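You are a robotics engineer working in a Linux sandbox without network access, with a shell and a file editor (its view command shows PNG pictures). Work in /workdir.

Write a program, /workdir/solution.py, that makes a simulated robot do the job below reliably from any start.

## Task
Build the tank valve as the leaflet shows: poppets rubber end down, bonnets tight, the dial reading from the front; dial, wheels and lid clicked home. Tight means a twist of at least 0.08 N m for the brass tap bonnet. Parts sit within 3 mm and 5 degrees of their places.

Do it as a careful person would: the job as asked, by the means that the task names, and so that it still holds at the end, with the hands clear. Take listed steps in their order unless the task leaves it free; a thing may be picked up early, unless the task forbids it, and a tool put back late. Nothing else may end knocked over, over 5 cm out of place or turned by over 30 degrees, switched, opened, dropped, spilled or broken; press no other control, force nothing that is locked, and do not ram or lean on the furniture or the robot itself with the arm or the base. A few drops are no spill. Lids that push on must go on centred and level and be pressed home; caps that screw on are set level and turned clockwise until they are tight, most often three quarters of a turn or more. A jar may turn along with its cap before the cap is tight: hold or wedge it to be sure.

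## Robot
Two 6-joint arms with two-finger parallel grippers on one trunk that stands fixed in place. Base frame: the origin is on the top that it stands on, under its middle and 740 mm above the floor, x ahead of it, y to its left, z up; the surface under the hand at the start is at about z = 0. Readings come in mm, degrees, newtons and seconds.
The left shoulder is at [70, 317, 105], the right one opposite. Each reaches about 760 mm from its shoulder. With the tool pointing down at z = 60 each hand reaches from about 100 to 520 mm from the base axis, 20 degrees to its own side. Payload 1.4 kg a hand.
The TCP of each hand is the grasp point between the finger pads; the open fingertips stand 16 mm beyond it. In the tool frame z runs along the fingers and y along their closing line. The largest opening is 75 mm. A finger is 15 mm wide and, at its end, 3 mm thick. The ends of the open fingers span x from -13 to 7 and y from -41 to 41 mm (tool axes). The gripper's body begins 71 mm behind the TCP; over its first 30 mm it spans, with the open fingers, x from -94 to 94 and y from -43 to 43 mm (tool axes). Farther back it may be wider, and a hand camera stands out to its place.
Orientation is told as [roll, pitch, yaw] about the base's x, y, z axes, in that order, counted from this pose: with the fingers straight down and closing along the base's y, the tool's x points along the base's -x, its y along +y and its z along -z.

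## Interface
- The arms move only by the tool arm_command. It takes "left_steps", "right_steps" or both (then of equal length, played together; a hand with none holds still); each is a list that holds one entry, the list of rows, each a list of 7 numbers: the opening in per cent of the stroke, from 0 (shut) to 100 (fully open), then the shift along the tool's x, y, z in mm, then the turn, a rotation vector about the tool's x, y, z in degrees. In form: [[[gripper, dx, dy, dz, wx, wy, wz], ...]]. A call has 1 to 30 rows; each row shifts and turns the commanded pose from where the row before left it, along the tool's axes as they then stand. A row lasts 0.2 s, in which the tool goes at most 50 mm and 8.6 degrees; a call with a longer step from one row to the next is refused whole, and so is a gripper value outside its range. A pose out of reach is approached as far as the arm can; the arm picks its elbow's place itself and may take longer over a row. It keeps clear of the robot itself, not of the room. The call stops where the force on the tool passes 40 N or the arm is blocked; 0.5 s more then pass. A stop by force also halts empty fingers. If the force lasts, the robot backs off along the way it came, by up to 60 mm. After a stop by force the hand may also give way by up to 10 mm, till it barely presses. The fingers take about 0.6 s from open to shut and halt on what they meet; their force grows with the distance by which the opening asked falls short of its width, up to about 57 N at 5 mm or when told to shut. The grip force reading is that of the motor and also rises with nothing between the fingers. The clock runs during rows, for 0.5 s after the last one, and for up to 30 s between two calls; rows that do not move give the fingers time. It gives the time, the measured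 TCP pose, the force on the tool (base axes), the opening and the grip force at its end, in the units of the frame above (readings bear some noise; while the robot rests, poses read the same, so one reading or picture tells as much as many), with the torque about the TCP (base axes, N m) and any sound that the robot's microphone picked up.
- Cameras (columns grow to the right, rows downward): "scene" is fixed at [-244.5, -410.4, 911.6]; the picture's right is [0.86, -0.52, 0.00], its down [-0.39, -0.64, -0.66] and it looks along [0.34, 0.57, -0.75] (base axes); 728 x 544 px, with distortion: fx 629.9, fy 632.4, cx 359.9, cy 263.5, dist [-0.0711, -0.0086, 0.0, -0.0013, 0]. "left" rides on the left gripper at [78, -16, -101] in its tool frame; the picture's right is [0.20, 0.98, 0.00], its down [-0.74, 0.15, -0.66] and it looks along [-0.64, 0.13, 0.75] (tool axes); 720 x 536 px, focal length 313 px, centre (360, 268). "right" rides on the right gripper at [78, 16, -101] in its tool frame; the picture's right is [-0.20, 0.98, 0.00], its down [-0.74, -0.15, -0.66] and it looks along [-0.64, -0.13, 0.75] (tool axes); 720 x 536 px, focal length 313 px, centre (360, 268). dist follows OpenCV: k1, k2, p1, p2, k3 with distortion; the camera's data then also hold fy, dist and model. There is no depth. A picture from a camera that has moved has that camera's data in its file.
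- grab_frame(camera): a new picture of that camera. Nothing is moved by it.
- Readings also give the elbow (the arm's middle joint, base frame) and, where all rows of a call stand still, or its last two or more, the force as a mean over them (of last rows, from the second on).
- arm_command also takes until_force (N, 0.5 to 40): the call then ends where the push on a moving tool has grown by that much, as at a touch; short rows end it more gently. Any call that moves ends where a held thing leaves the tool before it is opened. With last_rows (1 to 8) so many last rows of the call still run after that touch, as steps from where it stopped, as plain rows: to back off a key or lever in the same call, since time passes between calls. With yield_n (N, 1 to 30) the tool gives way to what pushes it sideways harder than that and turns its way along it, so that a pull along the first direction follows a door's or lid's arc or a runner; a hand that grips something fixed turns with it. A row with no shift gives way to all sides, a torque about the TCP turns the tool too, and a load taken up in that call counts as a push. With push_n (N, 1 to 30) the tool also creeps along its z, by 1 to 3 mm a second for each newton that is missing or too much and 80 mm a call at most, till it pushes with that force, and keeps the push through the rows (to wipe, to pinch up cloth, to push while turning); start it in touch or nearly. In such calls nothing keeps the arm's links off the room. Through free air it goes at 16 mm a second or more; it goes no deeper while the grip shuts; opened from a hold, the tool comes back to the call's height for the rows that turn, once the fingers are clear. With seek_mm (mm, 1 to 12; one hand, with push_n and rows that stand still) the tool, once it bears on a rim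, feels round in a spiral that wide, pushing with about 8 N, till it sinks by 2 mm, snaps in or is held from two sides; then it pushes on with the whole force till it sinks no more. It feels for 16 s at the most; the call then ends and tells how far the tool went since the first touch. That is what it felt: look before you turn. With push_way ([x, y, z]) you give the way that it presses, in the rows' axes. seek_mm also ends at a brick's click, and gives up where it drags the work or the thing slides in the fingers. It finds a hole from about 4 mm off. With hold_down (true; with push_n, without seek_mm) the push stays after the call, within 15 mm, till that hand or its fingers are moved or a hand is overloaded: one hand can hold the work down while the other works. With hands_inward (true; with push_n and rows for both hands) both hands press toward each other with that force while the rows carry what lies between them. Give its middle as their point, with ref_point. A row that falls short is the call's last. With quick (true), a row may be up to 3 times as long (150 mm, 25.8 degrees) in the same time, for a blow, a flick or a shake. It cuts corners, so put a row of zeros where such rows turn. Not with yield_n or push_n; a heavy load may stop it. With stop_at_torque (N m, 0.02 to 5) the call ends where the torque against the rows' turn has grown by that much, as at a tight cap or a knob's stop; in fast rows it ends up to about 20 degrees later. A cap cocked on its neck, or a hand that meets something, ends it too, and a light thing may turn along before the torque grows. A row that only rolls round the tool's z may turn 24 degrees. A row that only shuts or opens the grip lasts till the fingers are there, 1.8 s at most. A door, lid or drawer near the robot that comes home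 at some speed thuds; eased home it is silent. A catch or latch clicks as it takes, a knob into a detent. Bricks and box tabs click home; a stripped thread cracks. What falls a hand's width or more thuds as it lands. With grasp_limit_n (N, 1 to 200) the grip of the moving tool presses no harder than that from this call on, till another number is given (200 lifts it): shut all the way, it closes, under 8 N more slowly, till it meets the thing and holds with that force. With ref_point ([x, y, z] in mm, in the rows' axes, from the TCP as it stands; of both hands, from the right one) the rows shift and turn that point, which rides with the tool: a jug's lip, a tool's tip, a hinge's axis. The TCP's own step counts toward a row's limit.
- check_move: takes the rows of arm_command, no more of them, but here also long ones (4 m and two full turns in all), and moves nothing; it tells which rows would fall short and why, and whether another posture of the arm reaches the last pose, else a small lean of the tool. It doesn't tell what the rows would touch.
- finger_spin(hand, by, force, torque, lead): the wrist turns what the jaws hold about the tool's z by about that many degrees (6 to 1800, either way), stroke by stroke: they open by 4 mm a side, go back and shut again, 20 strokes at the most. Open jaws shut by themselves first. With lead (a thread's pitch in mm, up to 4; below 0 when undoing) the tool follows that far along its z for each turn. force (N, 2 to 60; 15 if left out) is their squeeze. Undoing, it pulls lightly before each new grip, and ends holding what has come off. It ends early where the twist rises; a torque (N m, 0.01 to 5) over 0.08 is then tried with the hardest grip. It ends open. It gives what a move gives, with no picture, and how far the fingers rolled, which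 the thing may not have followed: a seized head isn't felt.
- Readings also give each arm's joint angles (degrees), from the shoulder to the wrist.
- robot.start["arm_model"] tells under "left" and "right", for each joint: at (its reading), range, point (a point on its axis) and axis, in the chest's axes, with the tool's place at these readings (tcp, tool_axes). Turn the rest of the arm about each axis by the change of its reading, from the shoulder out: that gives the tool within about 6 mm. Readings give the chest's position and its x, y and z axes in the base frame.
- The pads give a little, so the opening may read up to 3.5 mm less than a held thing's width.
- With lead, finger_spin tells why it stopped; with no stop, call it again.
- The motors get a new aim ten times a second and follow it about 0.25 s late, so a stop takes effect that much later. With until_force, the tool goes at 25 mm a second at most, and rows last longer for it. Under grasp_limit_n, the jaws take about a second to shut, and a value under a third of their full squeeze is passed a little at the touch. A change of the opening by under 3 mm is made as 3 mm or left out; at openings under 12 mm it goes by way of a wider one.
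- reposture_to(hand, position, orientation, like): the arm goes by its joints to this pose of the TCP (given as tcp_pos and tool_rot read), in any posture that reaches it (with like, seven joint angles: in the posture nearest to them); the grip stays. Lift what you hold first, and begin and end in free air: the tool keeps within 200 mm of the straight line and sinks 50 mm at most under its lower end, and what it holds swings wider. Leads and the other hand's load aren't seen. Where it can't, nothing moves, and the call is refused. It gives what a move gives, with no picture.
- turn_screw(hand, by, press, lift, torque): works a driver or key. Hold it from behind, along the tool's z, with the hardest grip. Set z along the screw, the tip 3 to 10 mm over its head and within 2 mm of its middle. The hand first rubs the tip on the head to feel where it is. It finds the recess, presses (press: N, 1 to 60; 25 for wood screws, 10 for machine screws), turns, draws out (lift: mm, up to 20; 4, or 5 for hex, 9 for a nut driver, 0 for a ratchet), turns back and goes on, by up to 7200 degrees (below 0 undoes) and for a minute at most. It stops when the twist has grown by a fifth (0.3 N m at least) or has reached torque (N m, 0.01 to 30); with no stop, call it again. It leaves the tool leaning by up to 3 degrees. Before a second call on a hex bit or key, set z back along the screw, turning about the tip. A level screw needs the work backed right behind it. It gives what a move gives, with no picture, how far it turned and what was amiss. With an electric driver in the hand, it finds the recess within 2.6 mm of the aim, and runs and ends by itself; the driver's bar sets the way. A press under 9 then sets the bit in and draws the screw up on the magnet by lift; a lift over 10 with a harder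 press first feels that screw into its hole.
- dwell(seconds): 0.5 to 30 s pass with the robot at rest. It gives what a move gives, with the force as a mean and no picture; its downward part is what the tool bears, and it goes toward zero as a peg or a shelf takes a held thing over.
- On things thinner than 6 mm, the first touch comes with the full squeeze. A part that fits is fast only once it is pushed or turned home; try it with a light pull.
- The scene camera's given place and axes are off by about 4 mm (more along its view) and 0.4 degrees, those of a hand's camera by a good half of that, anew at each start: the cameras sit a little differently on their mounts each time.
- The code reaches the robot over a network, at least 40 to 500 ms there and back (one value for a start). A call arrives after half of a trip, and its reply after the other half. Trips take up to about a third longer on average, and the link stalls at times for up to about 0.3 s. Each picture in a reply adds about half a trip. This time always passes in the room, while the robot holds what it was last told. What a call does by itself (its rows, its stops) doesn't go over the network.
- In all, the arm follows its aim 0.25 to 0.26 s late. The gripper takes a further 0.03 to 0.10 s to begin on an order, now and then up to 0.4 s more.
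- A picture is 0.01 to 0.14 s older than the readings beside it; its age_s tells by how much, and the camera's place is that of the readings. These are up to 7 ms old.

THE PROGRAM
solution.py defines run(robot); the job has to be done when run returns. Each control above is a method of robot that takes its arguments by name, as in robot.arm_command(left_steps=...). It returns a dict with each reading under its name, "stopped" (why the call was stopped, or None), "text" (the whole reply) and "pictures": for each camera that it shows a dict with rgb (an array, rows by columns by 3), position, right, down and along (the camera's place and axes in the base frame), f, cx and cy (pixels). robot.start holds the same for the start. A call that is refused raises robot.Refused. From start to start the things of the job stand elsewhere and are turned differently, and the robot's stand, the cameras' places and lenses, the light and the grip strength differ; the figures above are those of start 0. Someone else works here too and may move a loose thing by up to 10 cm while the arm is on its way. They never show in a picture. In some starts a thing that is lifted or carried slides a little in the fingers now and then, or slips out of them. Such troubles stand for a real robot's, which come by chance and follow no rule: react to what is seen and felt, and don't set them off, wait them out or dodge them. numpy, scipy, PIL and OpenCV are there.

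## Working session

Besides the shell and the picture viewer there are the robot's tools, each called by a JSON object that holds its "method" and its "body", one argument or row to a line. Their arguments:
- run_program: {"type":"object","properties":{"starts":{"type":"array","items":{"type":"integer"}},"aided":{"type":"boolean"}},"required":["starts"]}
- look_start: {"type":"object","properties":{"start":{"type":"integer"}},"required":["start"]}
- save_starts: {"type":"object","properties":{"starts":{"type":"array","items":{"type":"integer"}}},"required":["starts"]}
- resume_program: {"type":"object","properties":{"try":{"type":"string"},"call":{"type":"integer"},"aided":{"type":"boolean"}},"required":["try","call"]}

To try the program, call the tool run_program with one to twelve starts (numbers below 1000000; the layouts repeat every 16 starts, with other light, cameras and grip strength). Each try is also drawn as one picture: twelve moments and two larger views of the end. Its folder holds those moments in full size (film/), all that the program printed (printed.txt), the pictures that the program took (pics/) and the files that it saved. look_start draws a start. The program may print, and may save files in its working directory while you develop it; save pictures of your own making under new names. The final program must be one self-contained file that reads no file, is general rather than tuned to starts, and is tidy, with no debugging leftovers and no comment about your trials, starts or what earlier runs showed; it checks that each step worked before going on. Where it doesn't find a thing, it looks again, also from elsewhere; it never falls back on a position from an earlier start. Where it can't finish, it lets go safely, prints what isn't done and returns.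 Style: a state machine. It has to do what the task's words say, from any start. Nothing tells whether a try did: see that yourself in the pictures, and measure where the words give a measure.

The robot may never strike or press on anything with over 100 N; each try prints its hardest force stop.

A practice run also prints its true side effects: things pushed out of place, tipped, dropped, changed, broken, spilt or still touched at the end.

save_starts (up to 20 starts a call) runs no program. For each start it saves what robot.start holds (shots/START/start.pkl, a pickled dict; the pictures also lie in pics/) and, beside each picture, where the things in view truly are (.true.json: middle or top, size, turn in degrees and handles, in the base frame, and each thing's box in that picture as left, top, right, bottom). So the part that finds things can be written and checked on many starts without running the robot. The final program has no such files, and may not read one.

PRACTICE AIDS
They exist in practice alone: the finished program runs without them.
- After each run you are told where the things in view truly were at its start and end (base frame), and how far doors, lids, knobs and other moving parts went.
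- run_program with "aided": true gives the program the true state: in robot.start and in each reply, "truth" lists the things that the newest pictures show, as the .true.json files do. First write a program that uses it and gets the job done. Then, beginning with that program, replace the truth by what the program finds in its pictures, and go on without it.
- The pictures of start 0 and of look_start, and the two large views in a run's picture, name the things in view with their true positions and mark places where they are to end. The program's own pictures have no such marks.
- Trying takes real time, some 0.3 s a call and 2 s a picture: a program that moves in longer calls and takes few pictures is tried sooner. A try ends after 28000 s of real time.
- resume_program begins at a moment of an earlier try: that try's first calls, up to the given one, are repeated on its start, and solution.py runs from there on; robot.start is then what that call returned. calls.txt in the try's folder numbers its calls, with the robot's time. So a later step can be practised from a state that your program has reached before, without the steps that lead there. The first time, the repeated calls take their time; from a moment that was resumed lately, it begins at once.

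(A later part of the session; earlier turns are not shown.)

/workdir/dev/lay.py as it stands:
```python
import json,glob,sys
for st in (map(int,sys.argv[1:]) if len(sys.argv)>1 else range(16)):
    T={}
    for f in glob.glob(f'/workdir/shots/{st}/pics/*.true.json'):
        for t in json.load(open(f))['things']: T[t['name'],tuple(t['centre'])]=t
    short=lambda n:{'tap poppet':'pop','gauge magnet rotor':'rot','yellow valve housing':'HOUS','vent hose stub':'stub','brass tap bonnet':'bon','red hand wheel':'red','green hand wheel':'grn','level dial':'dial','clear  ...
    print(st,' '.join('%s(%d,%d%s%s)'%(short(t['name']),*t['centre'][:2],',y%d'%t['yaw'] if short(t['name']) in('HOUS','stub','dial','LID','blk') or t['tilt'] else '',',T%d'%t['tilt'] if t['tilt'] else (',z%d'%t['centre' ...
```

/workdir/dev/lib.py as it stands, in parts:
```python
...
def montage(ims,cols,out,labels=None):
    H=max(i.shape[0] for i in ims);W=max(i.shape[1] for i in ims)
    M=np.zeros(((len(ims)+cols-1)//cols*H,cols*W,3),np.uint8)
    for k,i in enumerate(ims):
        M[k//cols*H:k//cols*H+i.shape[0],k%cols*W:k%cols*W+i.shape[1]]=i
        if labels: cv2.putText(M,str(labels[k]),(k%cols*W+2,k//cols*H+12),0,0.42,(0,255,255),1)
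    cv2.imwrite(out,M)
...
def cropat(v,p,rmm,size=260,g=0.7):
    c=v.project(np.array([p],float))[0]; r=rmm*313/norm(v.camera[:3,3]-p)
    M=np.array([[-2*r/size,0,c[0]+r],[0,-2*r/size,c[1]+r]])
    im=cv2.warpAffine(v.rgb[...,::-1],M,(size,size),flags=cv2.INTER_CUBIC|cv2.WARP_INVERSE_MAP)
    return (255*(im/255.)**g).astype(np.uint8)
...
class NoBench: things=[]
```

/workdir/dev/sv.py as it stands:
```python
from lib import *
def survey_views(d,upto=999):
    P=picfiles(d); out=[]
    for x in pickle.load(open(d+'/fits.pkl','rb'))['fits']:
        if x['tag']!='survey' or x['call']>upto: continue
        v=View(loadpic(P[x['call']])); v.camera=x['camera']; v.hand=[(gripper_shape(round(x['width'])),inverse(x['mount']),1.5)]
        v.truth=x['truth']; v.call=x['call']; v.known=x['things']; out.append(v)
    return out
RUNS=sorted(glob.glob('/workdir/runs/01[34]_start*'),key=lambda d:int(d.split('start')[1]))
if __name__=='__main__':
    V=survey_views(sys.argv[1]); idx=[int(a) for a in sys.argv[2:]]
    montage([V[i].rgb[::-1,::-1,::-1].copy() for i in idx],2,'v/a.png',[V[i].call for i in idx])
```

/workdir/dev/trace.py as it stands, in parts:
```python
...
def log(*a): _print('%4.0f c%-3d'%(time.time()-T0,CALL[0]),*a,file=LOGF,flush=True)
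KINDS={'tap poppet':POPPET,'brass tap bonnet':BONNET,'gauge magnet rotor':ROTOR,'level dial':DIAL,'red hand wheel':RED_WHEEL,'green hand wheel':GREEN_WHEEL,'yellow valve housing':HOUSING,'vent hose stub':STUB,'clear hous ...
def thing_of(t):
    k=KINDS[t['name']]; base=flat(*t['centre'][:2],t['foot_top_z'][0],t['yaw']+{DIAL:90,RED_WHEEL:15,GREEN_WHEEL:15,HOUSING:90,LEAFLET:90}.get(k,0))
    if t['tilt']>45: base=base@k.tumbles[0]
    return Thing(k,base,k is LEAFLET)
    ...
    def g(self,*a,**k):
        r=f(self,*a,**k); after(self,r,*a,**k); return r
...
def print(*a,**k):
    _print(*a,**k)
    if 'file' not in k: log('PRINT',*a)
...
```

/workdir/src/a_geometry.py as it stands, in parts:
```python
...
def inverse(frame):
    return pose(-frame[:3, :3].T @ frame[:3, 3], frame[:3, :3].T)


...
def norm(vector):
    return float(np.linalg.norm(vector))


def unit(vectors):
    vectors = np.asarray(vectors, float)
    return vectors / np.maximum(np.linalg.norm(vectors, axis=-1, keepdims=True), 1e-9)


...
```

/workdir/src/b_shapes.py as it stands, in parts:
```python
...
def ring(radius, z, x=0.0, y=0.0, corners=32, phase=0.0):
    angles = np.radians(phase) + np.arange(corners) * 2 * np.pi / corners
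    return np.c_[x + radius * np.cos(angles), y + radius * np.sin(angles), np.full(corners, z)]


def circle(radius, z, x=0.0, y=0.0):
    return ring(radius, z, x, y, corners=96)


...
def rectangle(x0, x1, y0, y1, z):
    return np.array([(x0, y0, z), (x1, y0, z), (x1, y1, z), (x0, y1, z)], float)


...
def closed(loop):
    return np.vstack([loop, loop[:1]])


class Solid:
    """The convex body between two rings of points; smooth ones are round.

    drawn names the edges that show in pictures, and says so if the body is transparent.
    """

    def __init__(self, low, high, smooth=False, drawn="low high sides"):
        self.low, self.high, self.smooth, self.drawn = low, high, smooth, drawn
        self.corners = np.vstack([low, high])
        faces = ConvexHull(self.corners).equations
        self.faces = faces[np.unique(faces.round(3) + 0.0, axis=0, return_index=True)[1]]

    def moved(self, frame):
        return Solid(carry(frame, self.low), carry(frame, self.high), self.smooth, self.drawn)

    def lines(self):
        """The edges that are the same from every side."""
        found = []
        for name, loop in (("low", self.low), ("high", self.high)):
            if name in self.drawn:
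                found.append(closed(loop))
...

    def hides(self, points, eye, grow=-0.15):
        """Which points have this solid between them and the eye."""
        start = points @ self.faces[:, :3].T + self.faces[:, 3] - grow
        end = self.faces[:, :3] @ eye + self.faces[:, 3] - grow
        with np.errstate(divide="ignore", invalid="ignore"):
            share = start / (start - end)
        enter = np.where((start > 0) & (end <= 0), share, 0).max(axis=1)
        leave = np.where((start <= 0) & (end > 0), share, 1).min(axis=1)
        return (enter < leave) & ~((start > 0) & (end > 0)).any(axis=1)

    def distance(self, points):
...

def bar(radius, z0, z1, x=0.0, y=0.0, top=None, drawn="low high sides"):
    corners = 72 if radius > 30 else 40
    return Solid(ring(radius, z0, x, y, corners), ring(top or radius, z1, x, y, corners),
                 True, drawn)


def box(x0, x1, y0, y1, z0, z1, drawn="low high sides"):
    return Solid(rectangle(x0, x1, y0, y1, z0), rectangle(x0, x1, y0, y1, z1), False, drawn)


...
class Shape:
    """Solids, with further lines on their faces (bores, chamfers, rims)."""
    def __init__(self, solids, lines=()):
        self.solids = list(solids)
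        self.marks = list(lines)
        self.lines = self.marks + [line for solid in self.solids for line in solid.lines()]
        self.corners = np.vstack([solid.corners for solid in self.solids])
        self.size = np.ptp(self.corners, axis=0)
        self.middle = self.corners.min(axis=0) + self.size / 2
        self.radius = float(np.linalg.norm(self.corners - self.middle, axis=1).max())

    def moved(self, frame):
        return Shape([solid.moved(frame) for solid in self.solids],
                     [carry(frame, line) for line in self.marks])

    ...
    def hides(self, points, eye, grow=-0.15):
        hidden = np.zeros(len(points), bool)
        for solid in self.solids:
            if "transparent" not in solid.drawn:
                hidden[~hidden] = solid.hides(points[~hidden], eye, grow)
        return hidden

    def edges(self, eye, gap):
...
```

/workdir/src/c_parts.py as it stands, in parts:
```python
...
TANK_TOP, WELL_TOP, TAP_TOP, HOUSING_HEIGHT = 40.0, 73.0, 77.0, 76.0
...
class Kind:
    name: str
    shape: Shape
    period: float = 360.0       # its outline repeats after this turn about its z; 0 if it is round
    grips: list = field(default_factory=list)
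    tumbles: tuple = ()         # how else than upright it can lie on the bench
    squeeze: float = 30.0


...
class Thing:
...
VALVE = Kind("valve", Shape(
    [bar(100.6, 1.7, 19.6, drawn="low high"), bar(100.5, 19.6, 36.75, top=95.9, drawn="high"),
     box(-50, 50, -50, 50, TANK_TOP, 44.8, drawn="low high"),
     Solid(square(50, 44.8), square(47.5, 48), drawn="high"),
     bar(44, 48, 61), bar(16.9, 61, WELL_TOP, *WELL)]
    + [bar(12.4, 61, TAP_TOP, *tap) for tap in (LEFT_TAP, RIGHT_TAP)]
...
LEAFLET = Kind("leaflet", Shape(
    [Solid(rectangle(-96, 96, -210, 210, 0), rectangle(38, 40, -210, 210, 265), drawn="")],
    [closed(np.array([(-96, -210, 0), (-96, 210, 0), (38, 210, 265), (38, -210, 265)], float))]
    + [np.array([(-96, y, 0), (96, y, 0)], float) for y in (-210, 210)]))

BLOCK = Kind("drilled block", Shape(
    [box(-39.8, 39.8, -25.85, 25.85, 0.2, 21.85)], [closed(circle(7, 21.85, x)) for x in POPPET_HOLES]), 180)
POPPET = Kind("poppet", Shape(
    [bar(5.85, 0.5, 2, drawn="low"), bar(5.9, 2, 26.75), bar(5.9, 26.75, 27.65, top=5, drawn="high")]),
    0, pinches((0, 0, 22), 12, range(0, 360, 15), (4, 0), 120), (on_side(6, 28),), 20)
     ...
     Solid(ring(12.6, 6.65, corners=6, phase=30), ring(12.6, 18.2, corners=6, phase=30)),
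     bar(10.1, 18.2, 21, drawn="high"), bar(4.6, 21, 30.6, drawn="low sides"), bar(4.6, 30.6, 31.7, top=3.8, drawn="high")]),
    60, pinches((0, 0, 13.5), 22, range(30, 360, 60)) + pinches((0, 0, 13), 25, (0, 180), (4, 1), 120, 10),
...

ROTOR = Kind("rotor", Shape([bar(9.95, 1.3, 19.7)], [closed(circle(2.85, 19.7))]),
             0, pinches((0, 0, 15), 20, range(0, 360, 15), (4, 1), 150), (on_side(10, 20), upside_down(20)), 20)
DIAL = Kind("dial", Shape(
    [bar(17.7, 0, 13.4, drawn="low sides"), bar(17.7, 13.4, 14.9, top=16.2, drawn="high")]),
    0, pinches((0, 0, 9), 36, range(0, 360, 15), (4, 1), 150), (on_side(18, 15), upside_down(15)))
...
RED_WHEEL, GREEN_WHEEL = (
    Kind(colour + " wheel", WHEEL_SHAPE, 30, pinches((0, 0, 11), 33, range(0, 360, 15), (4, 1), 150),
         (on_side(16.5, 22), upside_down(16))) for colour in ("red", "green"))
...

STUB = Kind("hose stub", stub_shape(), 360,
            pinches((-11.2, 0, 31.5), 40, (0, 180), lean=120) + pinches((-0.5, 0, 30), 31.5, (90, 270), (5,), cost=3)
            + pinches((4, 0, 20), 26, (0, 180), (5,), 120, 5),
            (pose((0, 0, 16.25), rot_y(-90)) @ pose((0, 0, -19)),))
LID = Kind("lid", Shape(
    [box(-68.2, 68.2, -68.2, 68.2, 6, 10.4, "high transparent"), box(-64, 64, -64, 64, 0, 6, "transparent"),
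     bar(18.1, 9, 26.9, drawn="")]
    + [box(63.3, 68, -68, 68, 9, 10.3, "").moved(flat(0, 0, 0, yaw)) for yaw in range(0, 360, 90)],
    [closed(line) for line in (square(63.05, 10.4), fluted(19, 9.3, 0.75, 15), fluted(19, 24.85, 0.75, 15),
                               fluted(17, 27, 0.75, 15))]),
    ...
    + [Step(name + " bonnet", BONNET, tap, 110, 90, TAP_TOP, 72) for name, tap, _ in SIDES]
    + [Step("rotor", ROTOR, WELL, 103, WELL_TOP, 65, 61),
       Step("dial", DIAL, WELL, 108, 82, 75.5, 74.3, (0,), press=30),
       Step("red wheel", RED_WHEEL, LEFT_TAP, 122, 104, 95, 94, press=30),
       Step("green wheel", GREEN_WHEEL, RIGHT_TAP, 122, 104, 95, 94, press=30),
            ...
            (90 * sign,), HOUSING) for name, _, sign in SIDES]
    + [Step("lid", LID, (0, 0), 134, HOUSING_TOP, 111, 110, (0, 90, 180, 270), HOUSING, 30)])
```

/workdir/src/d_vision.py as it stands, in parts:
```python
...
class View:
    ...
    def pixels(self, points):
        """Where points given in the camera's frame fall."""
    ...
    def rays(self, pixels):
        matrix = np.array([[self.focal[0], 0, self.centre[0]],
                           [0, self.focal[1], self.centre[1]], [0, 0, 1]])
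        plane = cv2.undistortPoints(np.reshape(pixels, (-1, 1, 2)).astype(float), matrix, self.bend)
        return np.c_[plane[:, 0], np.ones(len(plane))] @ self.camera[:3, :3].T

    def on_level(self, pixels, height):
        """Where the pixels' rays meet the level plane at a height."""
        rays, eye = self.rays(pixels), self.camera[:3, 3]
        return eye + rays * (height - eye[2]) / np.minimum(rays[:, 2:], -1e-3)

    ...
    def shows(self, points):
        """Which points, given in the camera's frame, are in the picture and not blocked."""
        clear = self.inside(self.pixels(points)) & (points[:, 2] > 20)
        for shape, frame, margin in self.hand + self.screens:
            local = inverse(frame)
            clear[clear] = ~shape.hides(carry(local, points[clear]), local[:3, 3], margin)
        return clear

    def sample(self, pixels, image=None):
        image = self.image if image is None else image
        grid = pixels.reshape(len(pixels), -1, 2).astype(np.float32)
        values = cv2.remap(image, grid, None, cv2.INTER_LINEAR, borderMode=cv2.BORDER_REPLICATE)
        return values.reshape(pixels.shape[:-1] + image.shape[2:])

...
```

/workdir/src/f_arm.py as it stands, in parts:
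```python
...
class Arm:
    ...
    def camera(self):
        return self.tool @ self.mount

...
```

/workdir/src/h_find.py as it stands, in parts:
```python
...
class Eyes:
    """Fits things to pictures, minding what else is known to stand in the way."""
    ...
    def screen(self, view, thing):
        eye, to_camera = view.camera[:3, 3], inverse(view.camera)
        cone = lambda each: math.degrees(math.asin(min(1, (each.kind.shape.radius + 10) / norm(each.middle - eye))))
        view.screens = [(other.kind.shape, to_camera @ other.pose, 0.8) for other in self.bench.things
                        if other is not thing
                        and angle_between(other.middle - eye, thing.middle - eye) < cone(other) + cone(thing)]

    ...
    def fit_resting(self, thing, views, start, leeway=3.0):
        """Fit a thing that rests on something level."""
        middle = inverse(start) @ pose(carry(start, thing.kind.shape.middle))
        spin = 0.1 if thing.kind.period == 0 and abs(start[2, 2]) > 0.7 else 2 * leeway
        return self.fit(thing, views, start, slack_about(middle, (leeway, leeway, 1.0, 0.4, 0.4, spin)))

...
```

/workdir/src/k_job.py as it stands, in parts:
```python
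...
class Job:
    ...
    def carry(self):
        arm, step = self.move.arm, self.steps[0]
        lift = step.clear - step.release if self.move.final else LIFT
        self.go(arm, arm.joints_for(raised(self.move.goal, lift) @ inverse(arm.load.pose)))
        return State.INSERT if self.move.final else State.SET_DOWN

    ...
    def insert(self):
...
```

```bash
cd /workdir; python3 dev/lay.py; OMP_NUM_THREADS=1 python3 - <<'E'
import sys; sys.path.insert(0,'dev')
from sv import *
V=survey_views(RUNS[3]); print(len(V))
montage([cv2.resize(v.rgb[::-1,::-1,::-1],None,fx=.5,fy=.5,interpolation=cv2.INTER_AREA) for v in V[:20]],4,'v/a.png',[v.call for v in V])
E
```

```text
0 bon(268,510,y38,T90) bon(217,573,y-135,T90) LID(426,495,y-82) rot(340,667) grn(89,641) dial(302,571,y-82) red(478,231) blk(162,434,y-73) pop(156,453,z24) pop(168,415,z24) stub(245,59,y179) stub(126,-158,y-62) HOUS(380,0,y-169)
1 bon(275,-43) bon(188,34,y152,T90) LID(520,37,y-76) rot(323,-50) grn(382,188) dial(358,63,y-79) red(406,-183) blk(186,-106,y-94) tank valve leaflet(596,-353) pop(187,-86,z24) stub(374,-459,y172) stub(199,-747,y72) HOUS(135,-530,y45)
2 bon(319,83) bon(154,176) LID(455,144,y33) rot(362,300) grn(278,326) dial(318,187,y148) red(455,4) blk(129,-14,y-77) tank valve leaflet(578,-278) pop(125,6,z24) pop(171,-82,z14) stub(236,-237,y119) stub(350,-483,y30) HOUS(378,-347,y87)
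3 bon(328,185) LID(446,119,y174) rot(414,0) grn(50,98) red(129,-86) blk(179,60,y-76) tank valve leaflet(653,-135) pop(174,80,z24) pop(192,-69,z14) stub(406,-459,y43) stub(125,-496,y-94) HOUS(425,-323,y-149)
4 bon(162,96) bon(311,212,y-179,T90) LID(593,174,y-88) rot(416,47) grn(169,227) dial(410,297,y-120) red(219,57) blk(359,126,y-69) tank valve leaflet(667,-224) pop(352,145,z24) pop(366,108,z24) stub(143,-159,y24) stub(276,-590,y37) HOUS(429,-302,y-80)
5 bon(166,28,y174,T90) bon(262,18) LID(457,-83,y179) rot(356,123) grn(467,64) dial(255,75,y20) red(262,-166) blk(287,-75,y-54) tank valve leaflet(660,-353) pop(276,-59,z24) pop(357,-152,z14) stub(402,-553,y-39) stub(499,-360,y6) HOUS(150,-520,y-148)
6 bon(294,15) bon(266,176,y154,T90) LID(556,137,y-109) rot(289,95) grn(203,80) dial(402,35,y-96) red(507,-83) blk(166,-82,y-96) tank valve leaflet(537,-414) pop(168,-63,z24) pop(281,-34,z14) stub(303,-653,y57) stub(243,-303,y-65) HOUS(107,-619,y-116)
7 bon(137,181) bon(232,254,y93,T90) LID(572,192,y107) rot(457,-43) grn(449,63) dial(347,326,y34) red(260,147) blk(377,105,y-99) tank valve leaflet(655,-268) pop(380,125,z24) stub(400,-236,y120) HOUS(313,-405,y-169)
8 bon(172,406,y-15,T90) LID(519,334,y18) rot(447,79) grn(463,196) dial(382,410,y67) red(160,91) blk(315,192,y-58) tank valve leaflet(662,-111) pop(304,209,z24) stub(294,-362,y-177) stub(158,-210,y-14) HOUS(422,-243,y71)
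9 bon(145,234) bon(236,252,y120,T90) LID(532,373,y88) rot(318,450) grn(462,39) dial(331,318,y-119) red(137,1) blk(379,160,y-65) tank valve leaflet(633,-27) pop(371,178,z24) pop(171,82,z14) stub(386,-262,y85) stub(421,-388,y95) HOUS(259,-244,y-160)
10 bon(221,-121) bon(121,-170,y-95,T90) LID(221,137,y46) rot(254,-361) grn(313,-101) dial(109,-92,y-1) red(318,-23) blk(390,-294,y-28) tank valve leaflet(595,227) pop(372,-285,z24) pop(408,-304,z24) stub(615,-125,y-141) stub(750,-116,y-120) HOUS(753,14,y-171)
11 bon(220,304,y159,T90) LID(460,208,y76) rot(273,406) grn(427,380) dial(336,251,y-99) red(184,-82) blk(155,150,y-78) tank valve leaflet(608,-154) pop(151,169,z24) pop(151,38,z14) stub(431,-361,y116) stub(84,-142,y-46) HOUS(295,-298,y22)
12 bon(159,81,y-100,T90) bon(374,174,y-1,T90) LID(566,54,y89) rot(529,166) grn(220,345) red(174,-34) blk(250,75,y-116) tank valve leaflet(578,-294) pop(258,93,z24) pop(241,57,z24) stub(317,-473,y-67) stub(148,-333,y-160) HOUS(295,-315,y166)
13 bon(180,197) bon(160,357,y24,T90) LID(481,376,y107) rot(97,68) grn(461,48) dial(219,416,y135) red(460,-96) blk(348,179,y-76) tank valve leaflet(617,-28) pop(343,198,z24) pop(195,52,z14) stub(414,-225,y-68) stub(465,-409,y-30) HOUS(275,-241,y-123)
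14 bon(173,106) bon(380,244,y87,T90) LID(480,112,y-64) rot(336,-13) grn(149,-208) dial(265,206,y-152) red(341,-84) blk(118,-27,y-119) tank valve leaflet(624,-258) pop(128,-10,z24) pop(109,-45,z24) stub(409,-454,y54) stub(267,-313,y66) HOUS(83,-614,y24)
15 bon(287,78,y119,T90) bon(273,192,y91,T90) LID(508,160,y144) rot(352,215) grn(198,205) dial(437,302,y-114) red(145,-133) blk(170,43,y-70) tank valve leaflet(642,-175) pop(163,62,z24) pop(245,32,z14) stub(131,-465,y-7) stub(464,-98,y-26) HOUS(352,-361,y-18)
20
```

View /workdir/v/a.png

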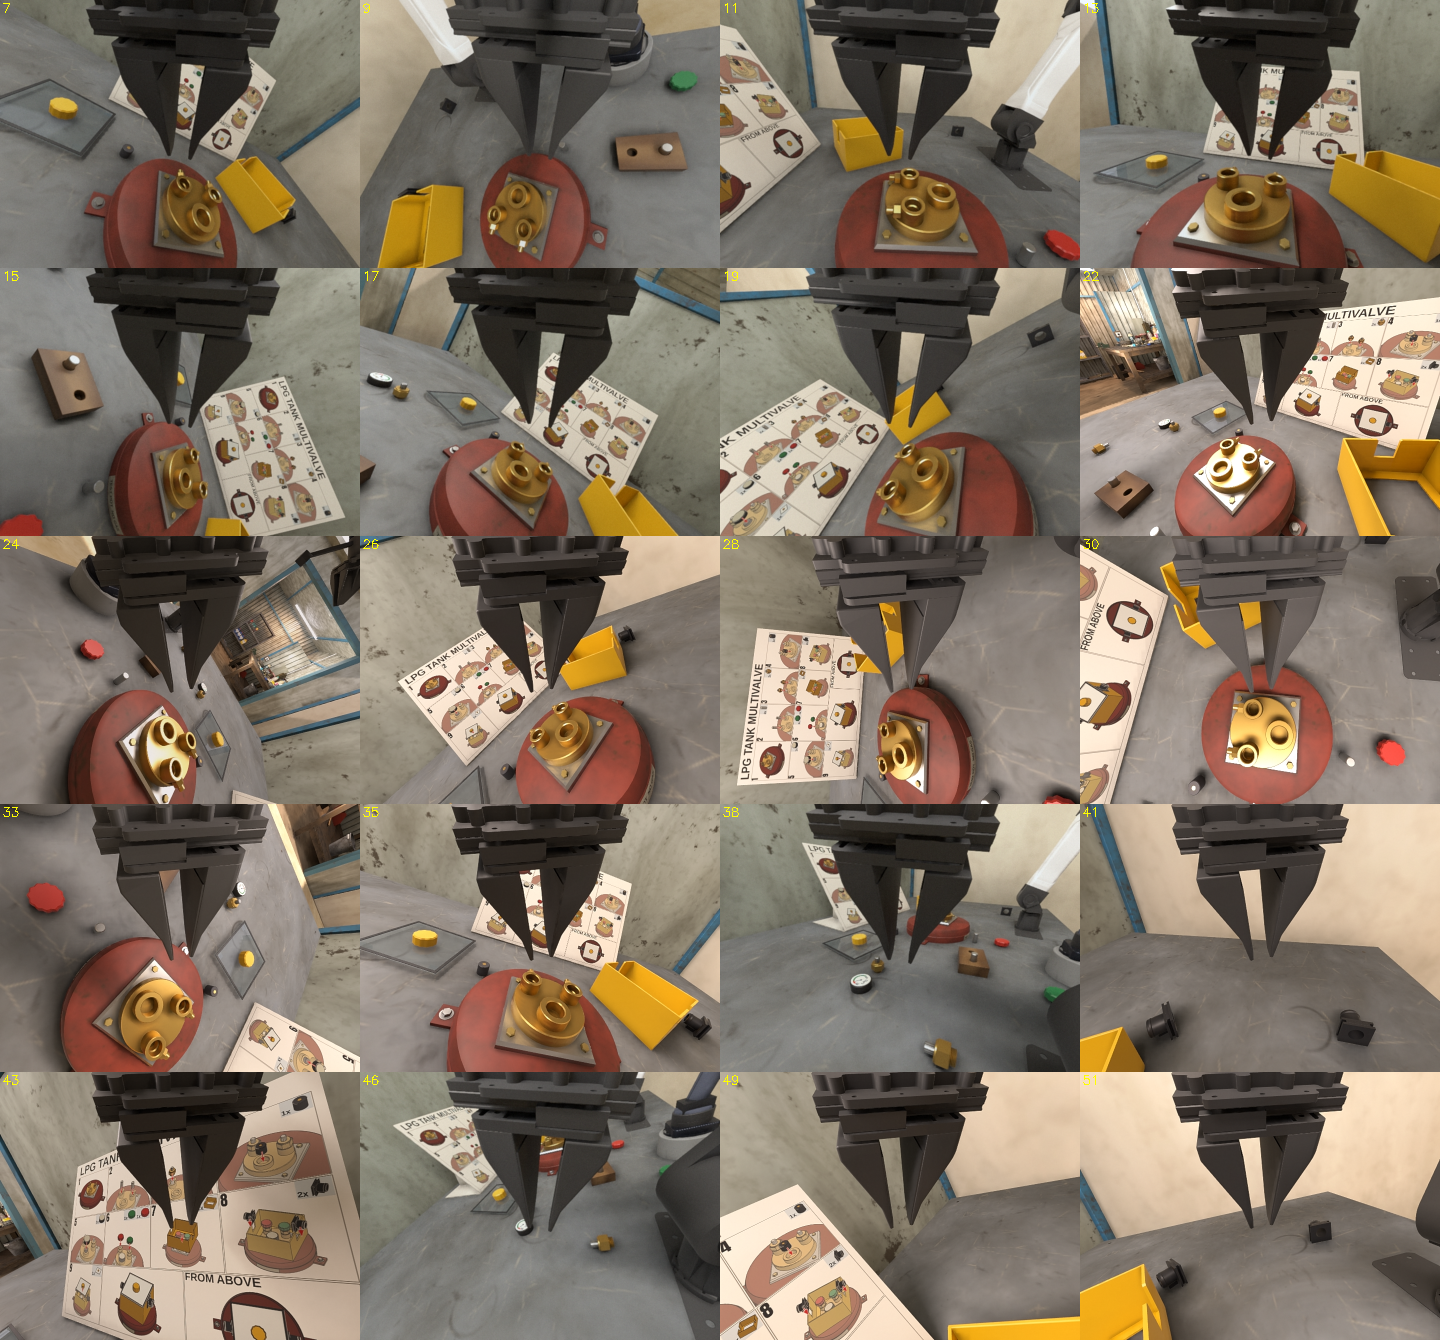

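```bash
cd /workdir && cat > dev/d0.py <<'E'
"""dataset of survey views with refined true things -> dev/ds.pkl (without images)"""
from sv import *
def true_things(V):
    T={}
    for v in V:
        for t in v.truth:
            if t['foot_top_z'][0]<35 and KINDS[t['name']] is not LEAFLET and not any(k[0]==t['name'] and norm(np.array(k[1])-t['centre'])<10 for k in T): T[t['name'],tuple(t['centre'])]=t
    return [thing_of(t) for t in T.values()]
def load(d):
    V=survey_views(d)[:20]
    K={k.name:k for k in list(KINDS.values())+[VALVE]}
    fixed=[Thing(K[n],p,True) for n,p in V[0].known]
    return V,fixed,true_things(V)
if __name__=='__main__':
    kind=eval(sys.argv[1]); ims=[];labs=[]
    rng=np.random.default_rng(int(sys.argv[2]) if len(sys.argv)>2 else 0)
    for d in RUNS:
        V,fixed,T=load(d); b=NoBench(); b.things=fixed+T; E=Eyes(b); got=[]
        for v in V:
            for t in T:
                if t.kind is not kind: continue
                E.screen(v,t); dist=norm(t.middle-v.camera[:3,3])
                if v.shows(carry(inverse(v.camera)@t.pose,t.kind.shape.corners)).mean()>0.95 and dist<520: got.append((v,t,dist))
        for i in rng.permutation(len(got))[:6]:
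            v,t,dist=got[i]; ims.append(cropat(v,t.middle,kind.shape.radius*1.5+12,size=120,g=.8)); labs.append(f"{d.split('start')[1]}/{v.call} {dist:.0f}")
    montage(ims,12,'v/a.png',labs)
E
OMP_NUM_THREADS=1 python3 dev/d0.py POPPET; cp v/a.png v/b.png; OMP_NUM_THREADS=1 python3 dev/d0.py ROTOR
```

```text
(no output)
```

View /workdir/v/b.png

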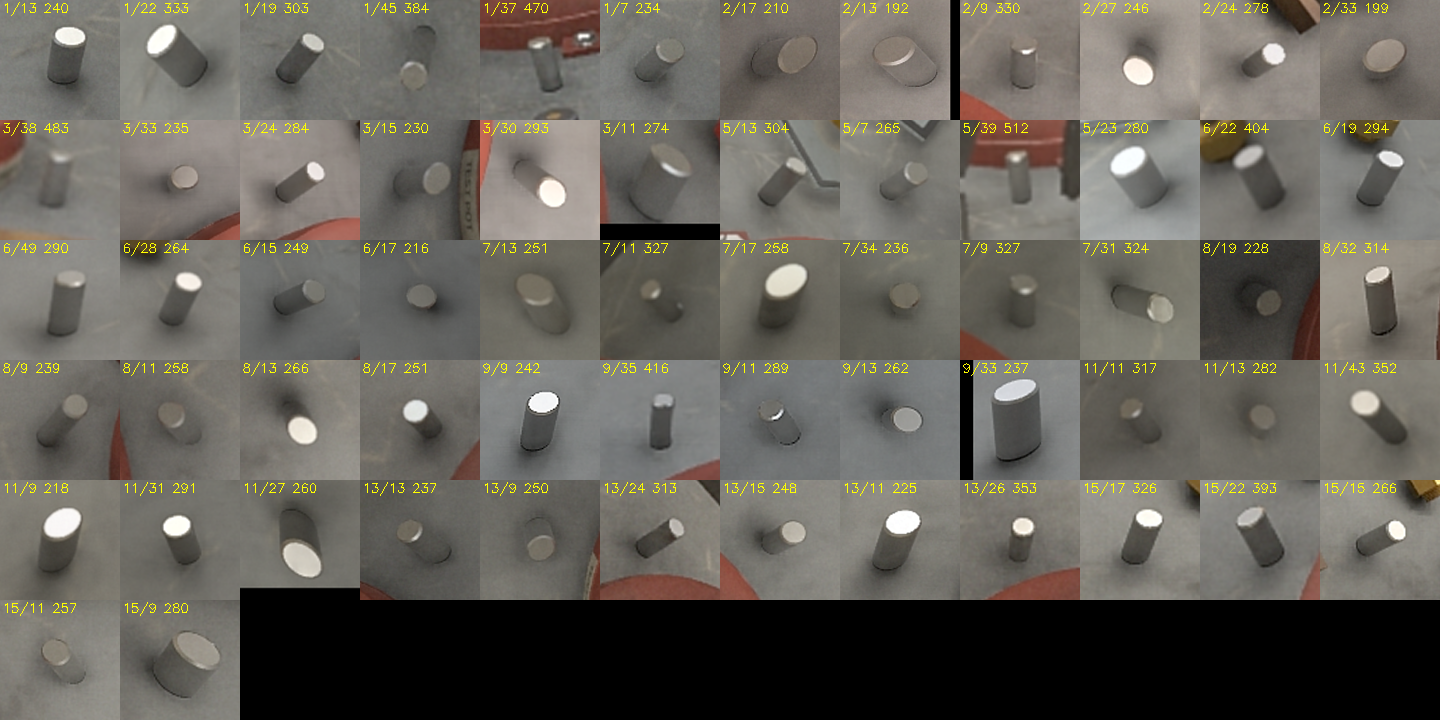

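View /workdir/v/a.png

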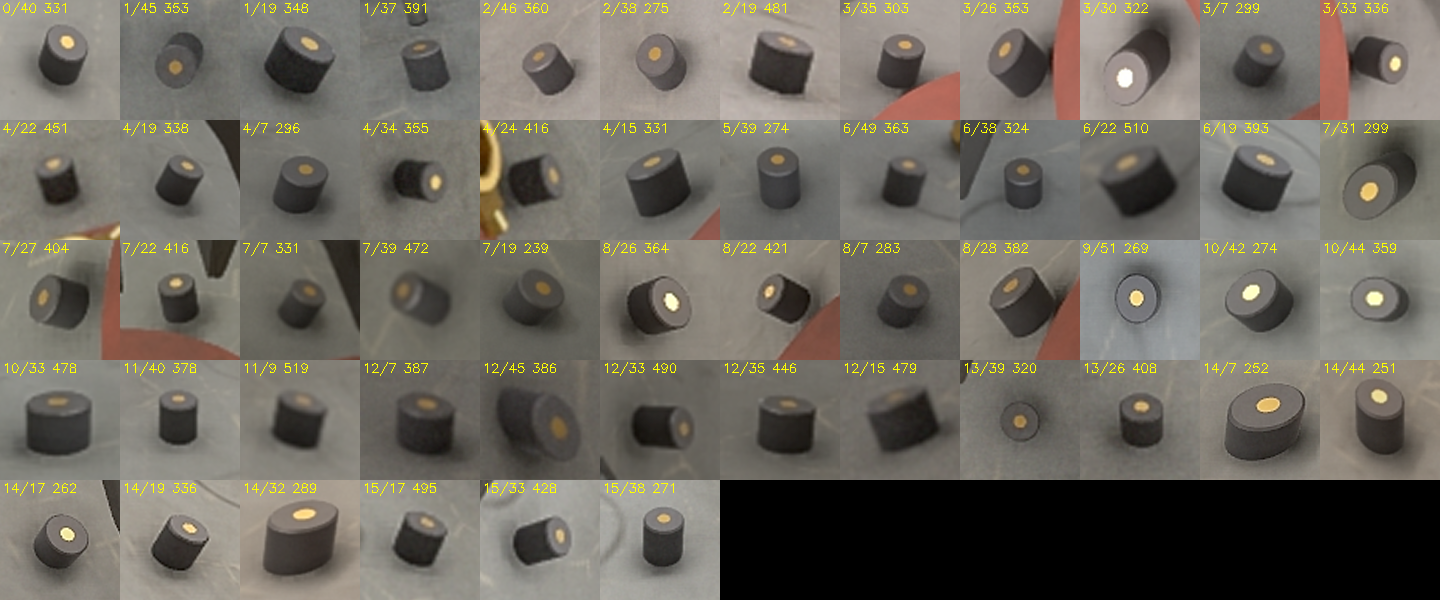

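```bash
cd /workdir && sed -i 's/\[:6\]:/[:int(os.environ.get("N",6))]:/' dev/d0.py && for k in BONNET DIAL STUB RED_WHEEL GREEN_WHEEL LID; do N=2 OMP_NUM_THREADS=1 python3 dev/d0.py $k; cp v/a.png v/k_$k.png; done; python3 - <<'E'
import cv2,numpy as np
ims=[cv2.imread(f'/workdir/v/k_{k}.png')[:240] for k in 'BONNET DIAL STUB RED_WHEEL GREEN_WHEEL LID'.split()]
ims[3]=ims[3][:120]; ims[4]=ims[4][:120]
cv2.imwrite('/workdir/v/a.png',np.vstack(ims))
E
```

```text
(no output)
```

View /workdir/v/a.png

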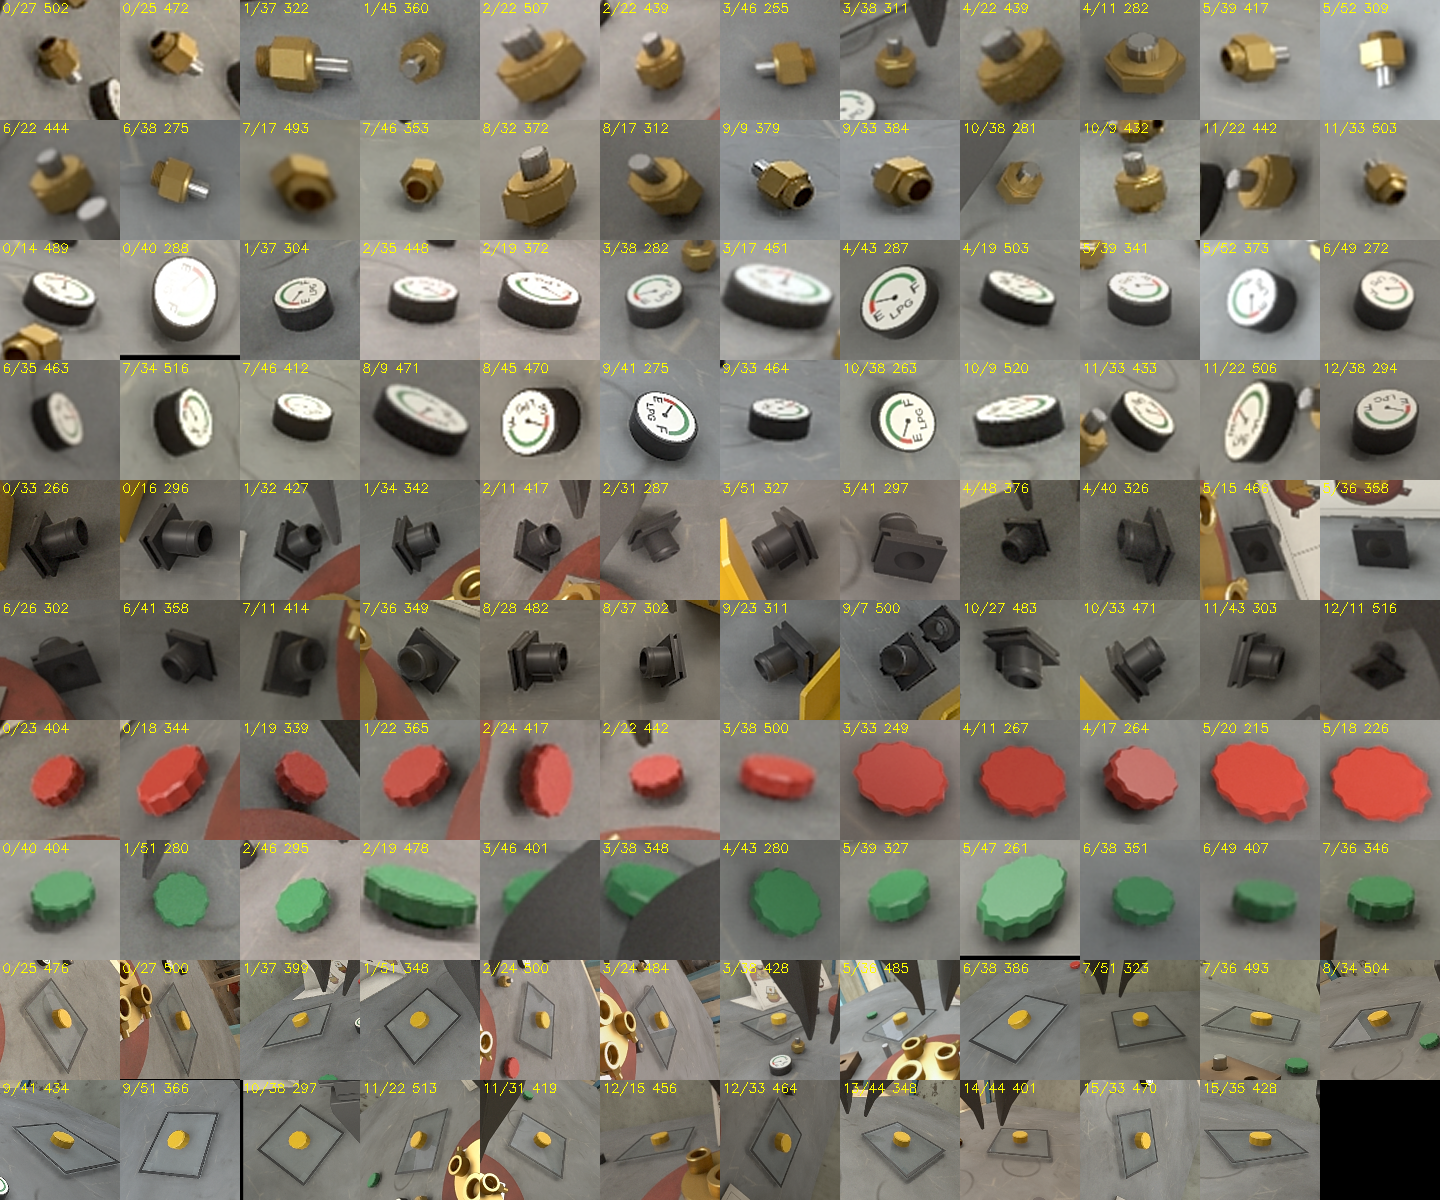

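```bash
cd /workdir && mkdir -p bak && cp -r src bak/src_$(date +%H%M) && python3 - <<'E'
import re
p='src/b_shapes.py'; s=open(p).read()
s=s.replace('''    drawn names the edges that show in pictures, and says so if the body is transparent.
    """

    def __init__(self, low, high, smooth=False, drawn="low high sides"):
        self.low, self.high, self.smooth, self.drawn = low, high, smooth, drawn
''','''    drawn names the edges that show in pictures. paint is given where it is not the part's main one.
    """

    def __init__(self, low, high, smooth=False, drawn="low high sides", paint=None):
        self.low, self.high, self.smooth, self.drawn, self.paint = low, high, smooth, drawn, paint
''')
s=s.replace("carry(frame, self.high), self.smooth, self.drawn)","carry(frame, self.high), self.smooth, self.drawn, self.paint)")
s=s.replace('''    def hides(self, points, eye, grow=-0.15):
        """Which points have this solid between them and the eye."""
''','''    def crossing(self, points, eye, grow):
        """At what share of the way from each point to the eye it leaves this solid; 0 if it misses it."""
''')
s=s.replace("        return (enter < leave) & ~((start > 0) & (end > 0)).any(axis=1)\n","        return leave * ((enter < leave) & ~((start > 0) & (end > 0)).any(axis=1))\n")
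s=s.replace('''def bar(radius, z0, z1, x=0.0, y=0.0, top=None, drawn="low high sides"):
    corners = 72 if radius > 30 else 40
    return Solid(ring(radius, z0, x, y, corners), ring(top or radius, z1, x, y, corners),
                 True, drawn)


def box(x0, x1, y0, y1, z0, z1, drawn="low high sides"):
    return Solid(rectangle(x0, x1, y0, y1, z0), rectangle(x0, x1, y0, y1, z1), False, drawn)
''','''def bar(radius, z0, z1, x=0.0, y=0.0, top=None, **looks):
    corners = 72 if radius > 30 else 40
    return Solid(ring(radius, z0, x, y, corners), ring(top or radius, z1, x, y, corners), True, **looks)


def box(x0, x1, y0, y1, z0, z1, drawn="low high sides", paint=None):
    return Solid(rectangle(x0, x1, y0, y1, z0), rectangle(x0, x1, y0, y1, z1), False, drawn, paint)
''')
s=s.replace('''        hidden = np.zeros(len(points), bool)
        for solid in self.solids:
            if "transparent" not in solid.drawn:
                hidden[~hidden] = solid.hides(points[~hidden], eye, grow)
        return hidden
''','''        """Which points have the shape between them and the eye."""
        sights, middle = unit(points - eye), self.middle - eye
        passing = np.linalg.norm(middle - sights * np.maximum(sights @ middle, 0)[:, None], axis=1)
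        left = passing < self.radius + 2 * max(grow, 0)
        hidden = np.zeros(len(points), bool)
        for solid in self.solids:
            if solid.paint != "clear" and left.any():
                hidden[left] = solid.crossing(points[left], eye, grow) > 0
                left &= ~hidden
        return hidden
''')
s=s.replace('''    def moved(self, frame):
        return Shape([solid.moved(frame) for solid in self.solids],
                     [carry(frame, line) for line in self.marks])

    def __add__(self, other):
        return Shape(self.solids + other.solids, self.marks + other.marks)

''','')
s=s.replace('''        self.marks = list(lines)
        self.lines = self.marks + [''','''        self.lines = list(lines) + [''')
open(p,'w').write(s)
p='src/c_parts.py'; s=open(p).read()
s=s.replace('''    name: str
    shape: Shape
    period''','''    name: str
    paint: str
    shape: Shape
    period''')
for n,pt in (("valve","red"),("leaflet","white"),("drilled block","brown"),("poppet","steel"),("bonnet","brass"),("rotor","black"),("dial","black"),("housing","yellow"),("hose stub","black"),("lid","yellow")):
    s=s.replace(f'Kind("{n}", ',f'Kind("{n}", "{pt}", ')
s=s.replace('Kind(colour + " wheel", ','Kind(colour + " wheel", colour, ')
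s=s.replace('[bar(5.85, 0.5, 2, drawn="low"),','[bar(5.85, 0.5, 2, drawn="low", paint="black"),')
s=s.replace('bar(4.6, 21, 30.6, drawn="low sides"), bar(4.6, 30.6, 31.7, top=3.8, drawn="high")]),','bar(4.6, 21, 30.6, drawn="low sides", paint="steel"),\n     bar(4.6, 30.6, 31.7, top=3.8, drawn="high", paint="steel")]),')
s=s.replace('Shape([bar(9.95, 1.3, 19.7)], [closed(circle(2.85, 19.7))])','Shape([bar(9.95, 1.3, 19.7), bar(2.85, 19, 19.75, drawn="high", paint="brass")])')
s=s.replace('bar(17.7, 13.4, 14.9, top=16.2, drawn="high")]),','bar(17.7, 13.4, 14.9, top=16.2, drawn="high"),\n     bar(16, 14, 14.95, drawn="", paint="white")]),')
s=s.replace('''[box(-68.2, 68.2, -68.2, 68.2, 6, 10.4, "high transparent"), box(-64, 64, -64, 64, 0, 6, "transparent"),''','''[box(-68.2, 68.2, -68.2, 68.2, 6, 10.4, "high", "clear"), box(-64, 64, -64, 64, 0, 6, "", "clear"),''')
s=s.replace('box(63.3, 68, -68, 68, 9, 10.3, "").moved','box(63.3, 68, -68, 68, 9, 10.3, "", "steel").moved')
s=s.replace("122, 104, 95, 94, press=30","122, 104, 95, 93, press=30").replace("111, 110, (0, 90","111, 109.3, (0, 90").replace("103, WELL_TOP, 65, 61)","103, WELL_TOP, 65, 61.7)")
open(p,'w').write(s)
E
grep -n "transparent\|\.moved\|marks" src/*.py | head -20
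cat > dev/d1.py <<'E'
from d0 import *
from multiprocessing import Pool
def tones_of(v,things):
    px=np.stack(np.meshgrid(np.arange(4,720,8),np.arange(4,536,8)),-1).reshape(-1,2)
    pts=v.on_level(px,0); v.screens=[(t.kind.shape,inverse(v.camera)@t.pose,3) for t in things]
    op=(v.shows(carry(inverse(v.camera),pts))&(np.linalg.norm(pts-v.camera[:3,3],axis=1)<700)).reshape(67,90)
    lg=np.log(v.image+10); T=np.dstack([lg.mean(2),lg[...,0]-lg[...,1],lg[...,1]-lg[...,2]])
    small=cv2.resize(T,(90,67),interpolation=cv2.INTER_AREA); med=np.median(small[op],axis=0)
    L=cv2.medianBlur(np.clip((np.where(op,small[...,0],med[0])-2)*60,0,255).astype(np.uint8),17)/60+2
    T[...,0]-=cv2.resize(cv2.GaussianBlur(L,(0,0),2),(720,536)); T[...,1:]-=med[1:]
    return T,med,op
def samples(v,t):
    sh=t.kind.shape; placed=inverse(v.camera)@t.pose; c=v.pixels(carry(placed,sh.corners))
    px=np.stack(np.meshgrid(*np.linspace(c.min(0),c.max(0),30).T),-1).reshape(-1,2)
    eye=v.camera[:3,3]; far=eye+unit(v.rays(px))*(norm(t.middle-eye)+sh.radius); loc=inverse(t.pose)
    S=np.array([s.crossing(carry(loc,far),carry(loc,eye),-0.02 if s.paint else -0.05) *(s.paint!='clear') for s in sh.solids]); sh_=S.max(0)
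    ok=(sh_>0)&v.shows(carry(inverse(v.camera),far+(eye-far)*sh_[:,None]))
    return px[ok],np.array([s.paint or t.kind.paint for s in sh.solids])[S.argmax(0)[ok]]
def go(d):
    V,fixed,T=load(d); b=NoBench(); b.things=fixed+T; E=Eyes(b); out=[]
    for v in V:
        tn,med,op=tones_of(v,b.things)
        ys,xs=np.nonzero(op); k=np.random.default_rng(0).choice(len(ys),min(len(ys),300)); out.append(('table','table',tn[ys[k]*8+4,xs[k]*8+4],med,0,0))
        for t in T:
            E.screen(v,t); dist=norm(t.middle-v.camera[:3,3])
            if dist>450 or v.shows(carry(inverse(v.camera)@t.pose,t.kind.shape.corners)).mean()<0.4: continue
            f=E.fit_resting(t,[v],t.pose); px,pa=samples(v,Thing(t.kind,f.pose))
            if len(px)<5: continue
            c=v.sample(px[:,None],tn)[:,0]
            for p in set(pa): out.append((t.kind.name,p,c[pa==p][::3],med,f.quality,dist))
    return out
if __name__=='__main__':
    with Pool(2) as p: O=sum(p.map(go,RUNS),[])
    pickle.dump(O,open('dev/tones.pkl','wb'))
    print('table med',np.percentile([o[3] for o in O if o[0]=='table'],[1,10,50,90,99],axis=0).T)
    for k in sorted({o[:2] for o in O}):
        c=np.vstack([o[2] for o in O if o[:2]==k]); q=[o[4] for o in O if o[:2]==k]
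        print('%-14s %-7s'%k,len(q),'q',np.percentile(q,[5,25,50]),*np.percentile(c,[3,15,50,85,97],axis=0).T)
E
time OMP_NUM_THREADS=1 python3 dev/d1.py
```

```text
src/c_parts.py:111:        solids += [solid.moved(frame) for solid in (
src/c_parts.py:136:              box(*faces[2:], -half, half, 0, top, ""), bar(12.8, faces[3], end, drawn="high sides").moved(axis)]
src/c_parts.py:153:    + [box(63.3, 68, -68, 68, 9, 10.3, "", "steel").moved(flat(0, 0, 0, yaw)) for yaw in range(0, 360, 90)],
src/f_arm.py:121:        marks = np.cumsum(paces) / paces.sum() * effort[-1]
src/f_arm.py:122:        rows = np.stack([np.interp(marks, effort, column) for column in path.T], axis=1)
table med [[ 4.31  4.47  4.69  4.92  5.07]
 [-0.02 -0.01  0.02  0.06  0.08]
 [-0.01  0.03  0.07  0.11  0.13]]
bonnet         brass   101 q [0.71 0.77 0.8 ] [-1.33 -0.8  -0.48  0.02  0.37] [0.07 0.15 0.21 0.25 0.32] [0.17 0.34 0.55 0.65 0.78]
bonnet         steel   99 q [0.71 0.77 0.8 ] [-0.92 -0.68 -0.26  0.28  0.58] [-0.01  0.01  0.05  0.17  0.22] [-0.03 -0.01  0.06  0.33  0.51]
dial           black   34 q [0.88 0.94 0.95] [-1.65 -1.5  -1.17 -0.41  0.29] [-0.01  0.01  0.03  0.06  0.09] [-0.03 -0.01  0.02  0.07  0.11]
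dial           white   34 q [0.88 0.94 0.95] [0.13 0.39 0.58 0.7  0.76] [-0.16 -0.06 -0.    0.02  0.1 ] [-0.05 -0.02  0.02  0.06  0.16]
drilled block  brown   88 q [0.85 0.9  0.93] [-1.41 -1.15 -0.22 -0.    0.13] [0.12 0.17 0.21 0.26 0.29] [0.1  0.14 0.21 0.29 0.35]
green wheel    green   66 q [0.5  0.73 0.81] [-1.11 -0.65 -0.19 -0.01  0.08] [-0.72 -0.67 -0.54 -0.37 -0.14] [0.1  0.26 0.36 0.43 0.46]
hose stub      black   131 q [0.71 0.76 0.81] [-1.65 -1.29 -0.9  -0.55 -0.29] [-0.02  0.    0.02  0.04  0.08] [-0.06 -0.04 -0.01  0.03  0.07]
housing        yellow  71 q [0.76 0.83 0.86] [-0.79 -0.52 -0.24 -0.07  0.15] [0.21 0.25 0.28 0.32 0.39] [0.69 1.12 1.43 1.75 2.  ]
lid            steel   46 q [0.7  0.89 0.92] [-0.77 -0.66 -0.44 -0.26 -0.08] [-0.03 -0.02 -0.    0.01  0.03] [-0.03 -0.02 -0.    0.01  0.02]
lid            yellow  46 q [0.7  0.89 0.92] [-0.78 -0.58  0.01  0.22  0.3 ] [0.07 0.16 0.24 0.29 0.31] [0.28 0.69 1.06 1.35 1.48]
poppet         black   80 q [0.63 0.71 0.8 ] [-1.18 -0.96 -0.67 -0.39 -0.26] [-0.02 -0.01  0.    0.02  0.03] [-0.01 -0.    0.01  0.03  0.04]
poppet         steel   167 q [0.63 0.74 0.8 ] [-0.91 -0.68 -0.32  0.36  0.76] [-0.02 -0.    0.02  0.2   0.25] [-0.04 -0.01  0.02  0.21  0.34]
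red wheel      red     111 q [0.61 0.79 0.84] [-1.12 -0.66 -0.25 -0.03  0.09] [0.55 0.71 0.95 1.09 1.14] [0.02 0.04 0.11 0.17 0.21]
rotor          black   70 q [0.81 0.87 0.89] [-1.34 -1.17 -0.63 -0.2  -0.07] [-0.    0.01  0.03  0.06  0.12] [-0.06 -0.04 -0.01  0.03  0.16]
rotor          brass   69 q [0.81 0.87 0.89] [-0.25 -0.12  0.11  0.4   0.56] [-0.04  0.03  0.13  0.18  0.22] [0.12 0.19 0.27 0.43 0.56]
table          table   320 q [0. 0. 0.] [-0.38 -0.1   0.01  0.07  0.2 ] [-0.02 -0.01 -0.    0.01  0.05] [-0.02 -0.01 -0.    0.02  0.09]
real	0m20.139s
user	0m35.611s
sys	0m0.767s
```

```bash
cd /workdir && cat > dev/d2.py <<'E'
from d0 import *
ims=[]
for d in (RUNS[3],RUNS[10]):
    V,fixed,T=load(d); g=np.stack(np.meshgrid(np.arange(-150,850,1.25),np.arange(-750,750,1.25),[2.0],indexing='ij'),-1)[:,:,0][::-1,::-1]
    acc=[]
    for v in V:
        v.screens=[]; loc=carry(inverse(v.camera),g.reshape(-1,3)); ok=v.shows(loc[::1]).reshape(g.shape[:2]); px=v.pixels(loc).reshape(g.shape[:2]+(2,))
        c=v.sample(px); w=ok*(np.clip((v.camera[2,3]-0)/np.linalg.norm(g-v.camera[:3,3],axis=2),0,1)**6)
        acc.append((c,w))
    im=sum(c*w[...,None] for c,w in acc)/(sum(w for c,w in acc)[...,None]+1e-9)
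    im=np.ascontiguousarray(im[...,::-1].astype(np.uint8))
    for x in range(-100,850,100):
        for y in range(-700,750,100): cv2.circle(im,(int((750-y)/1.25),int((850-x)/1.25)),1,(0,255,255),-1)
    ims.append(im)
cv2.imwrite('v/a.png',np.vstack(ims))
E
OMP_NUM_THREADS=1 python3 dev/d2.py
```

```text
(no output)
```

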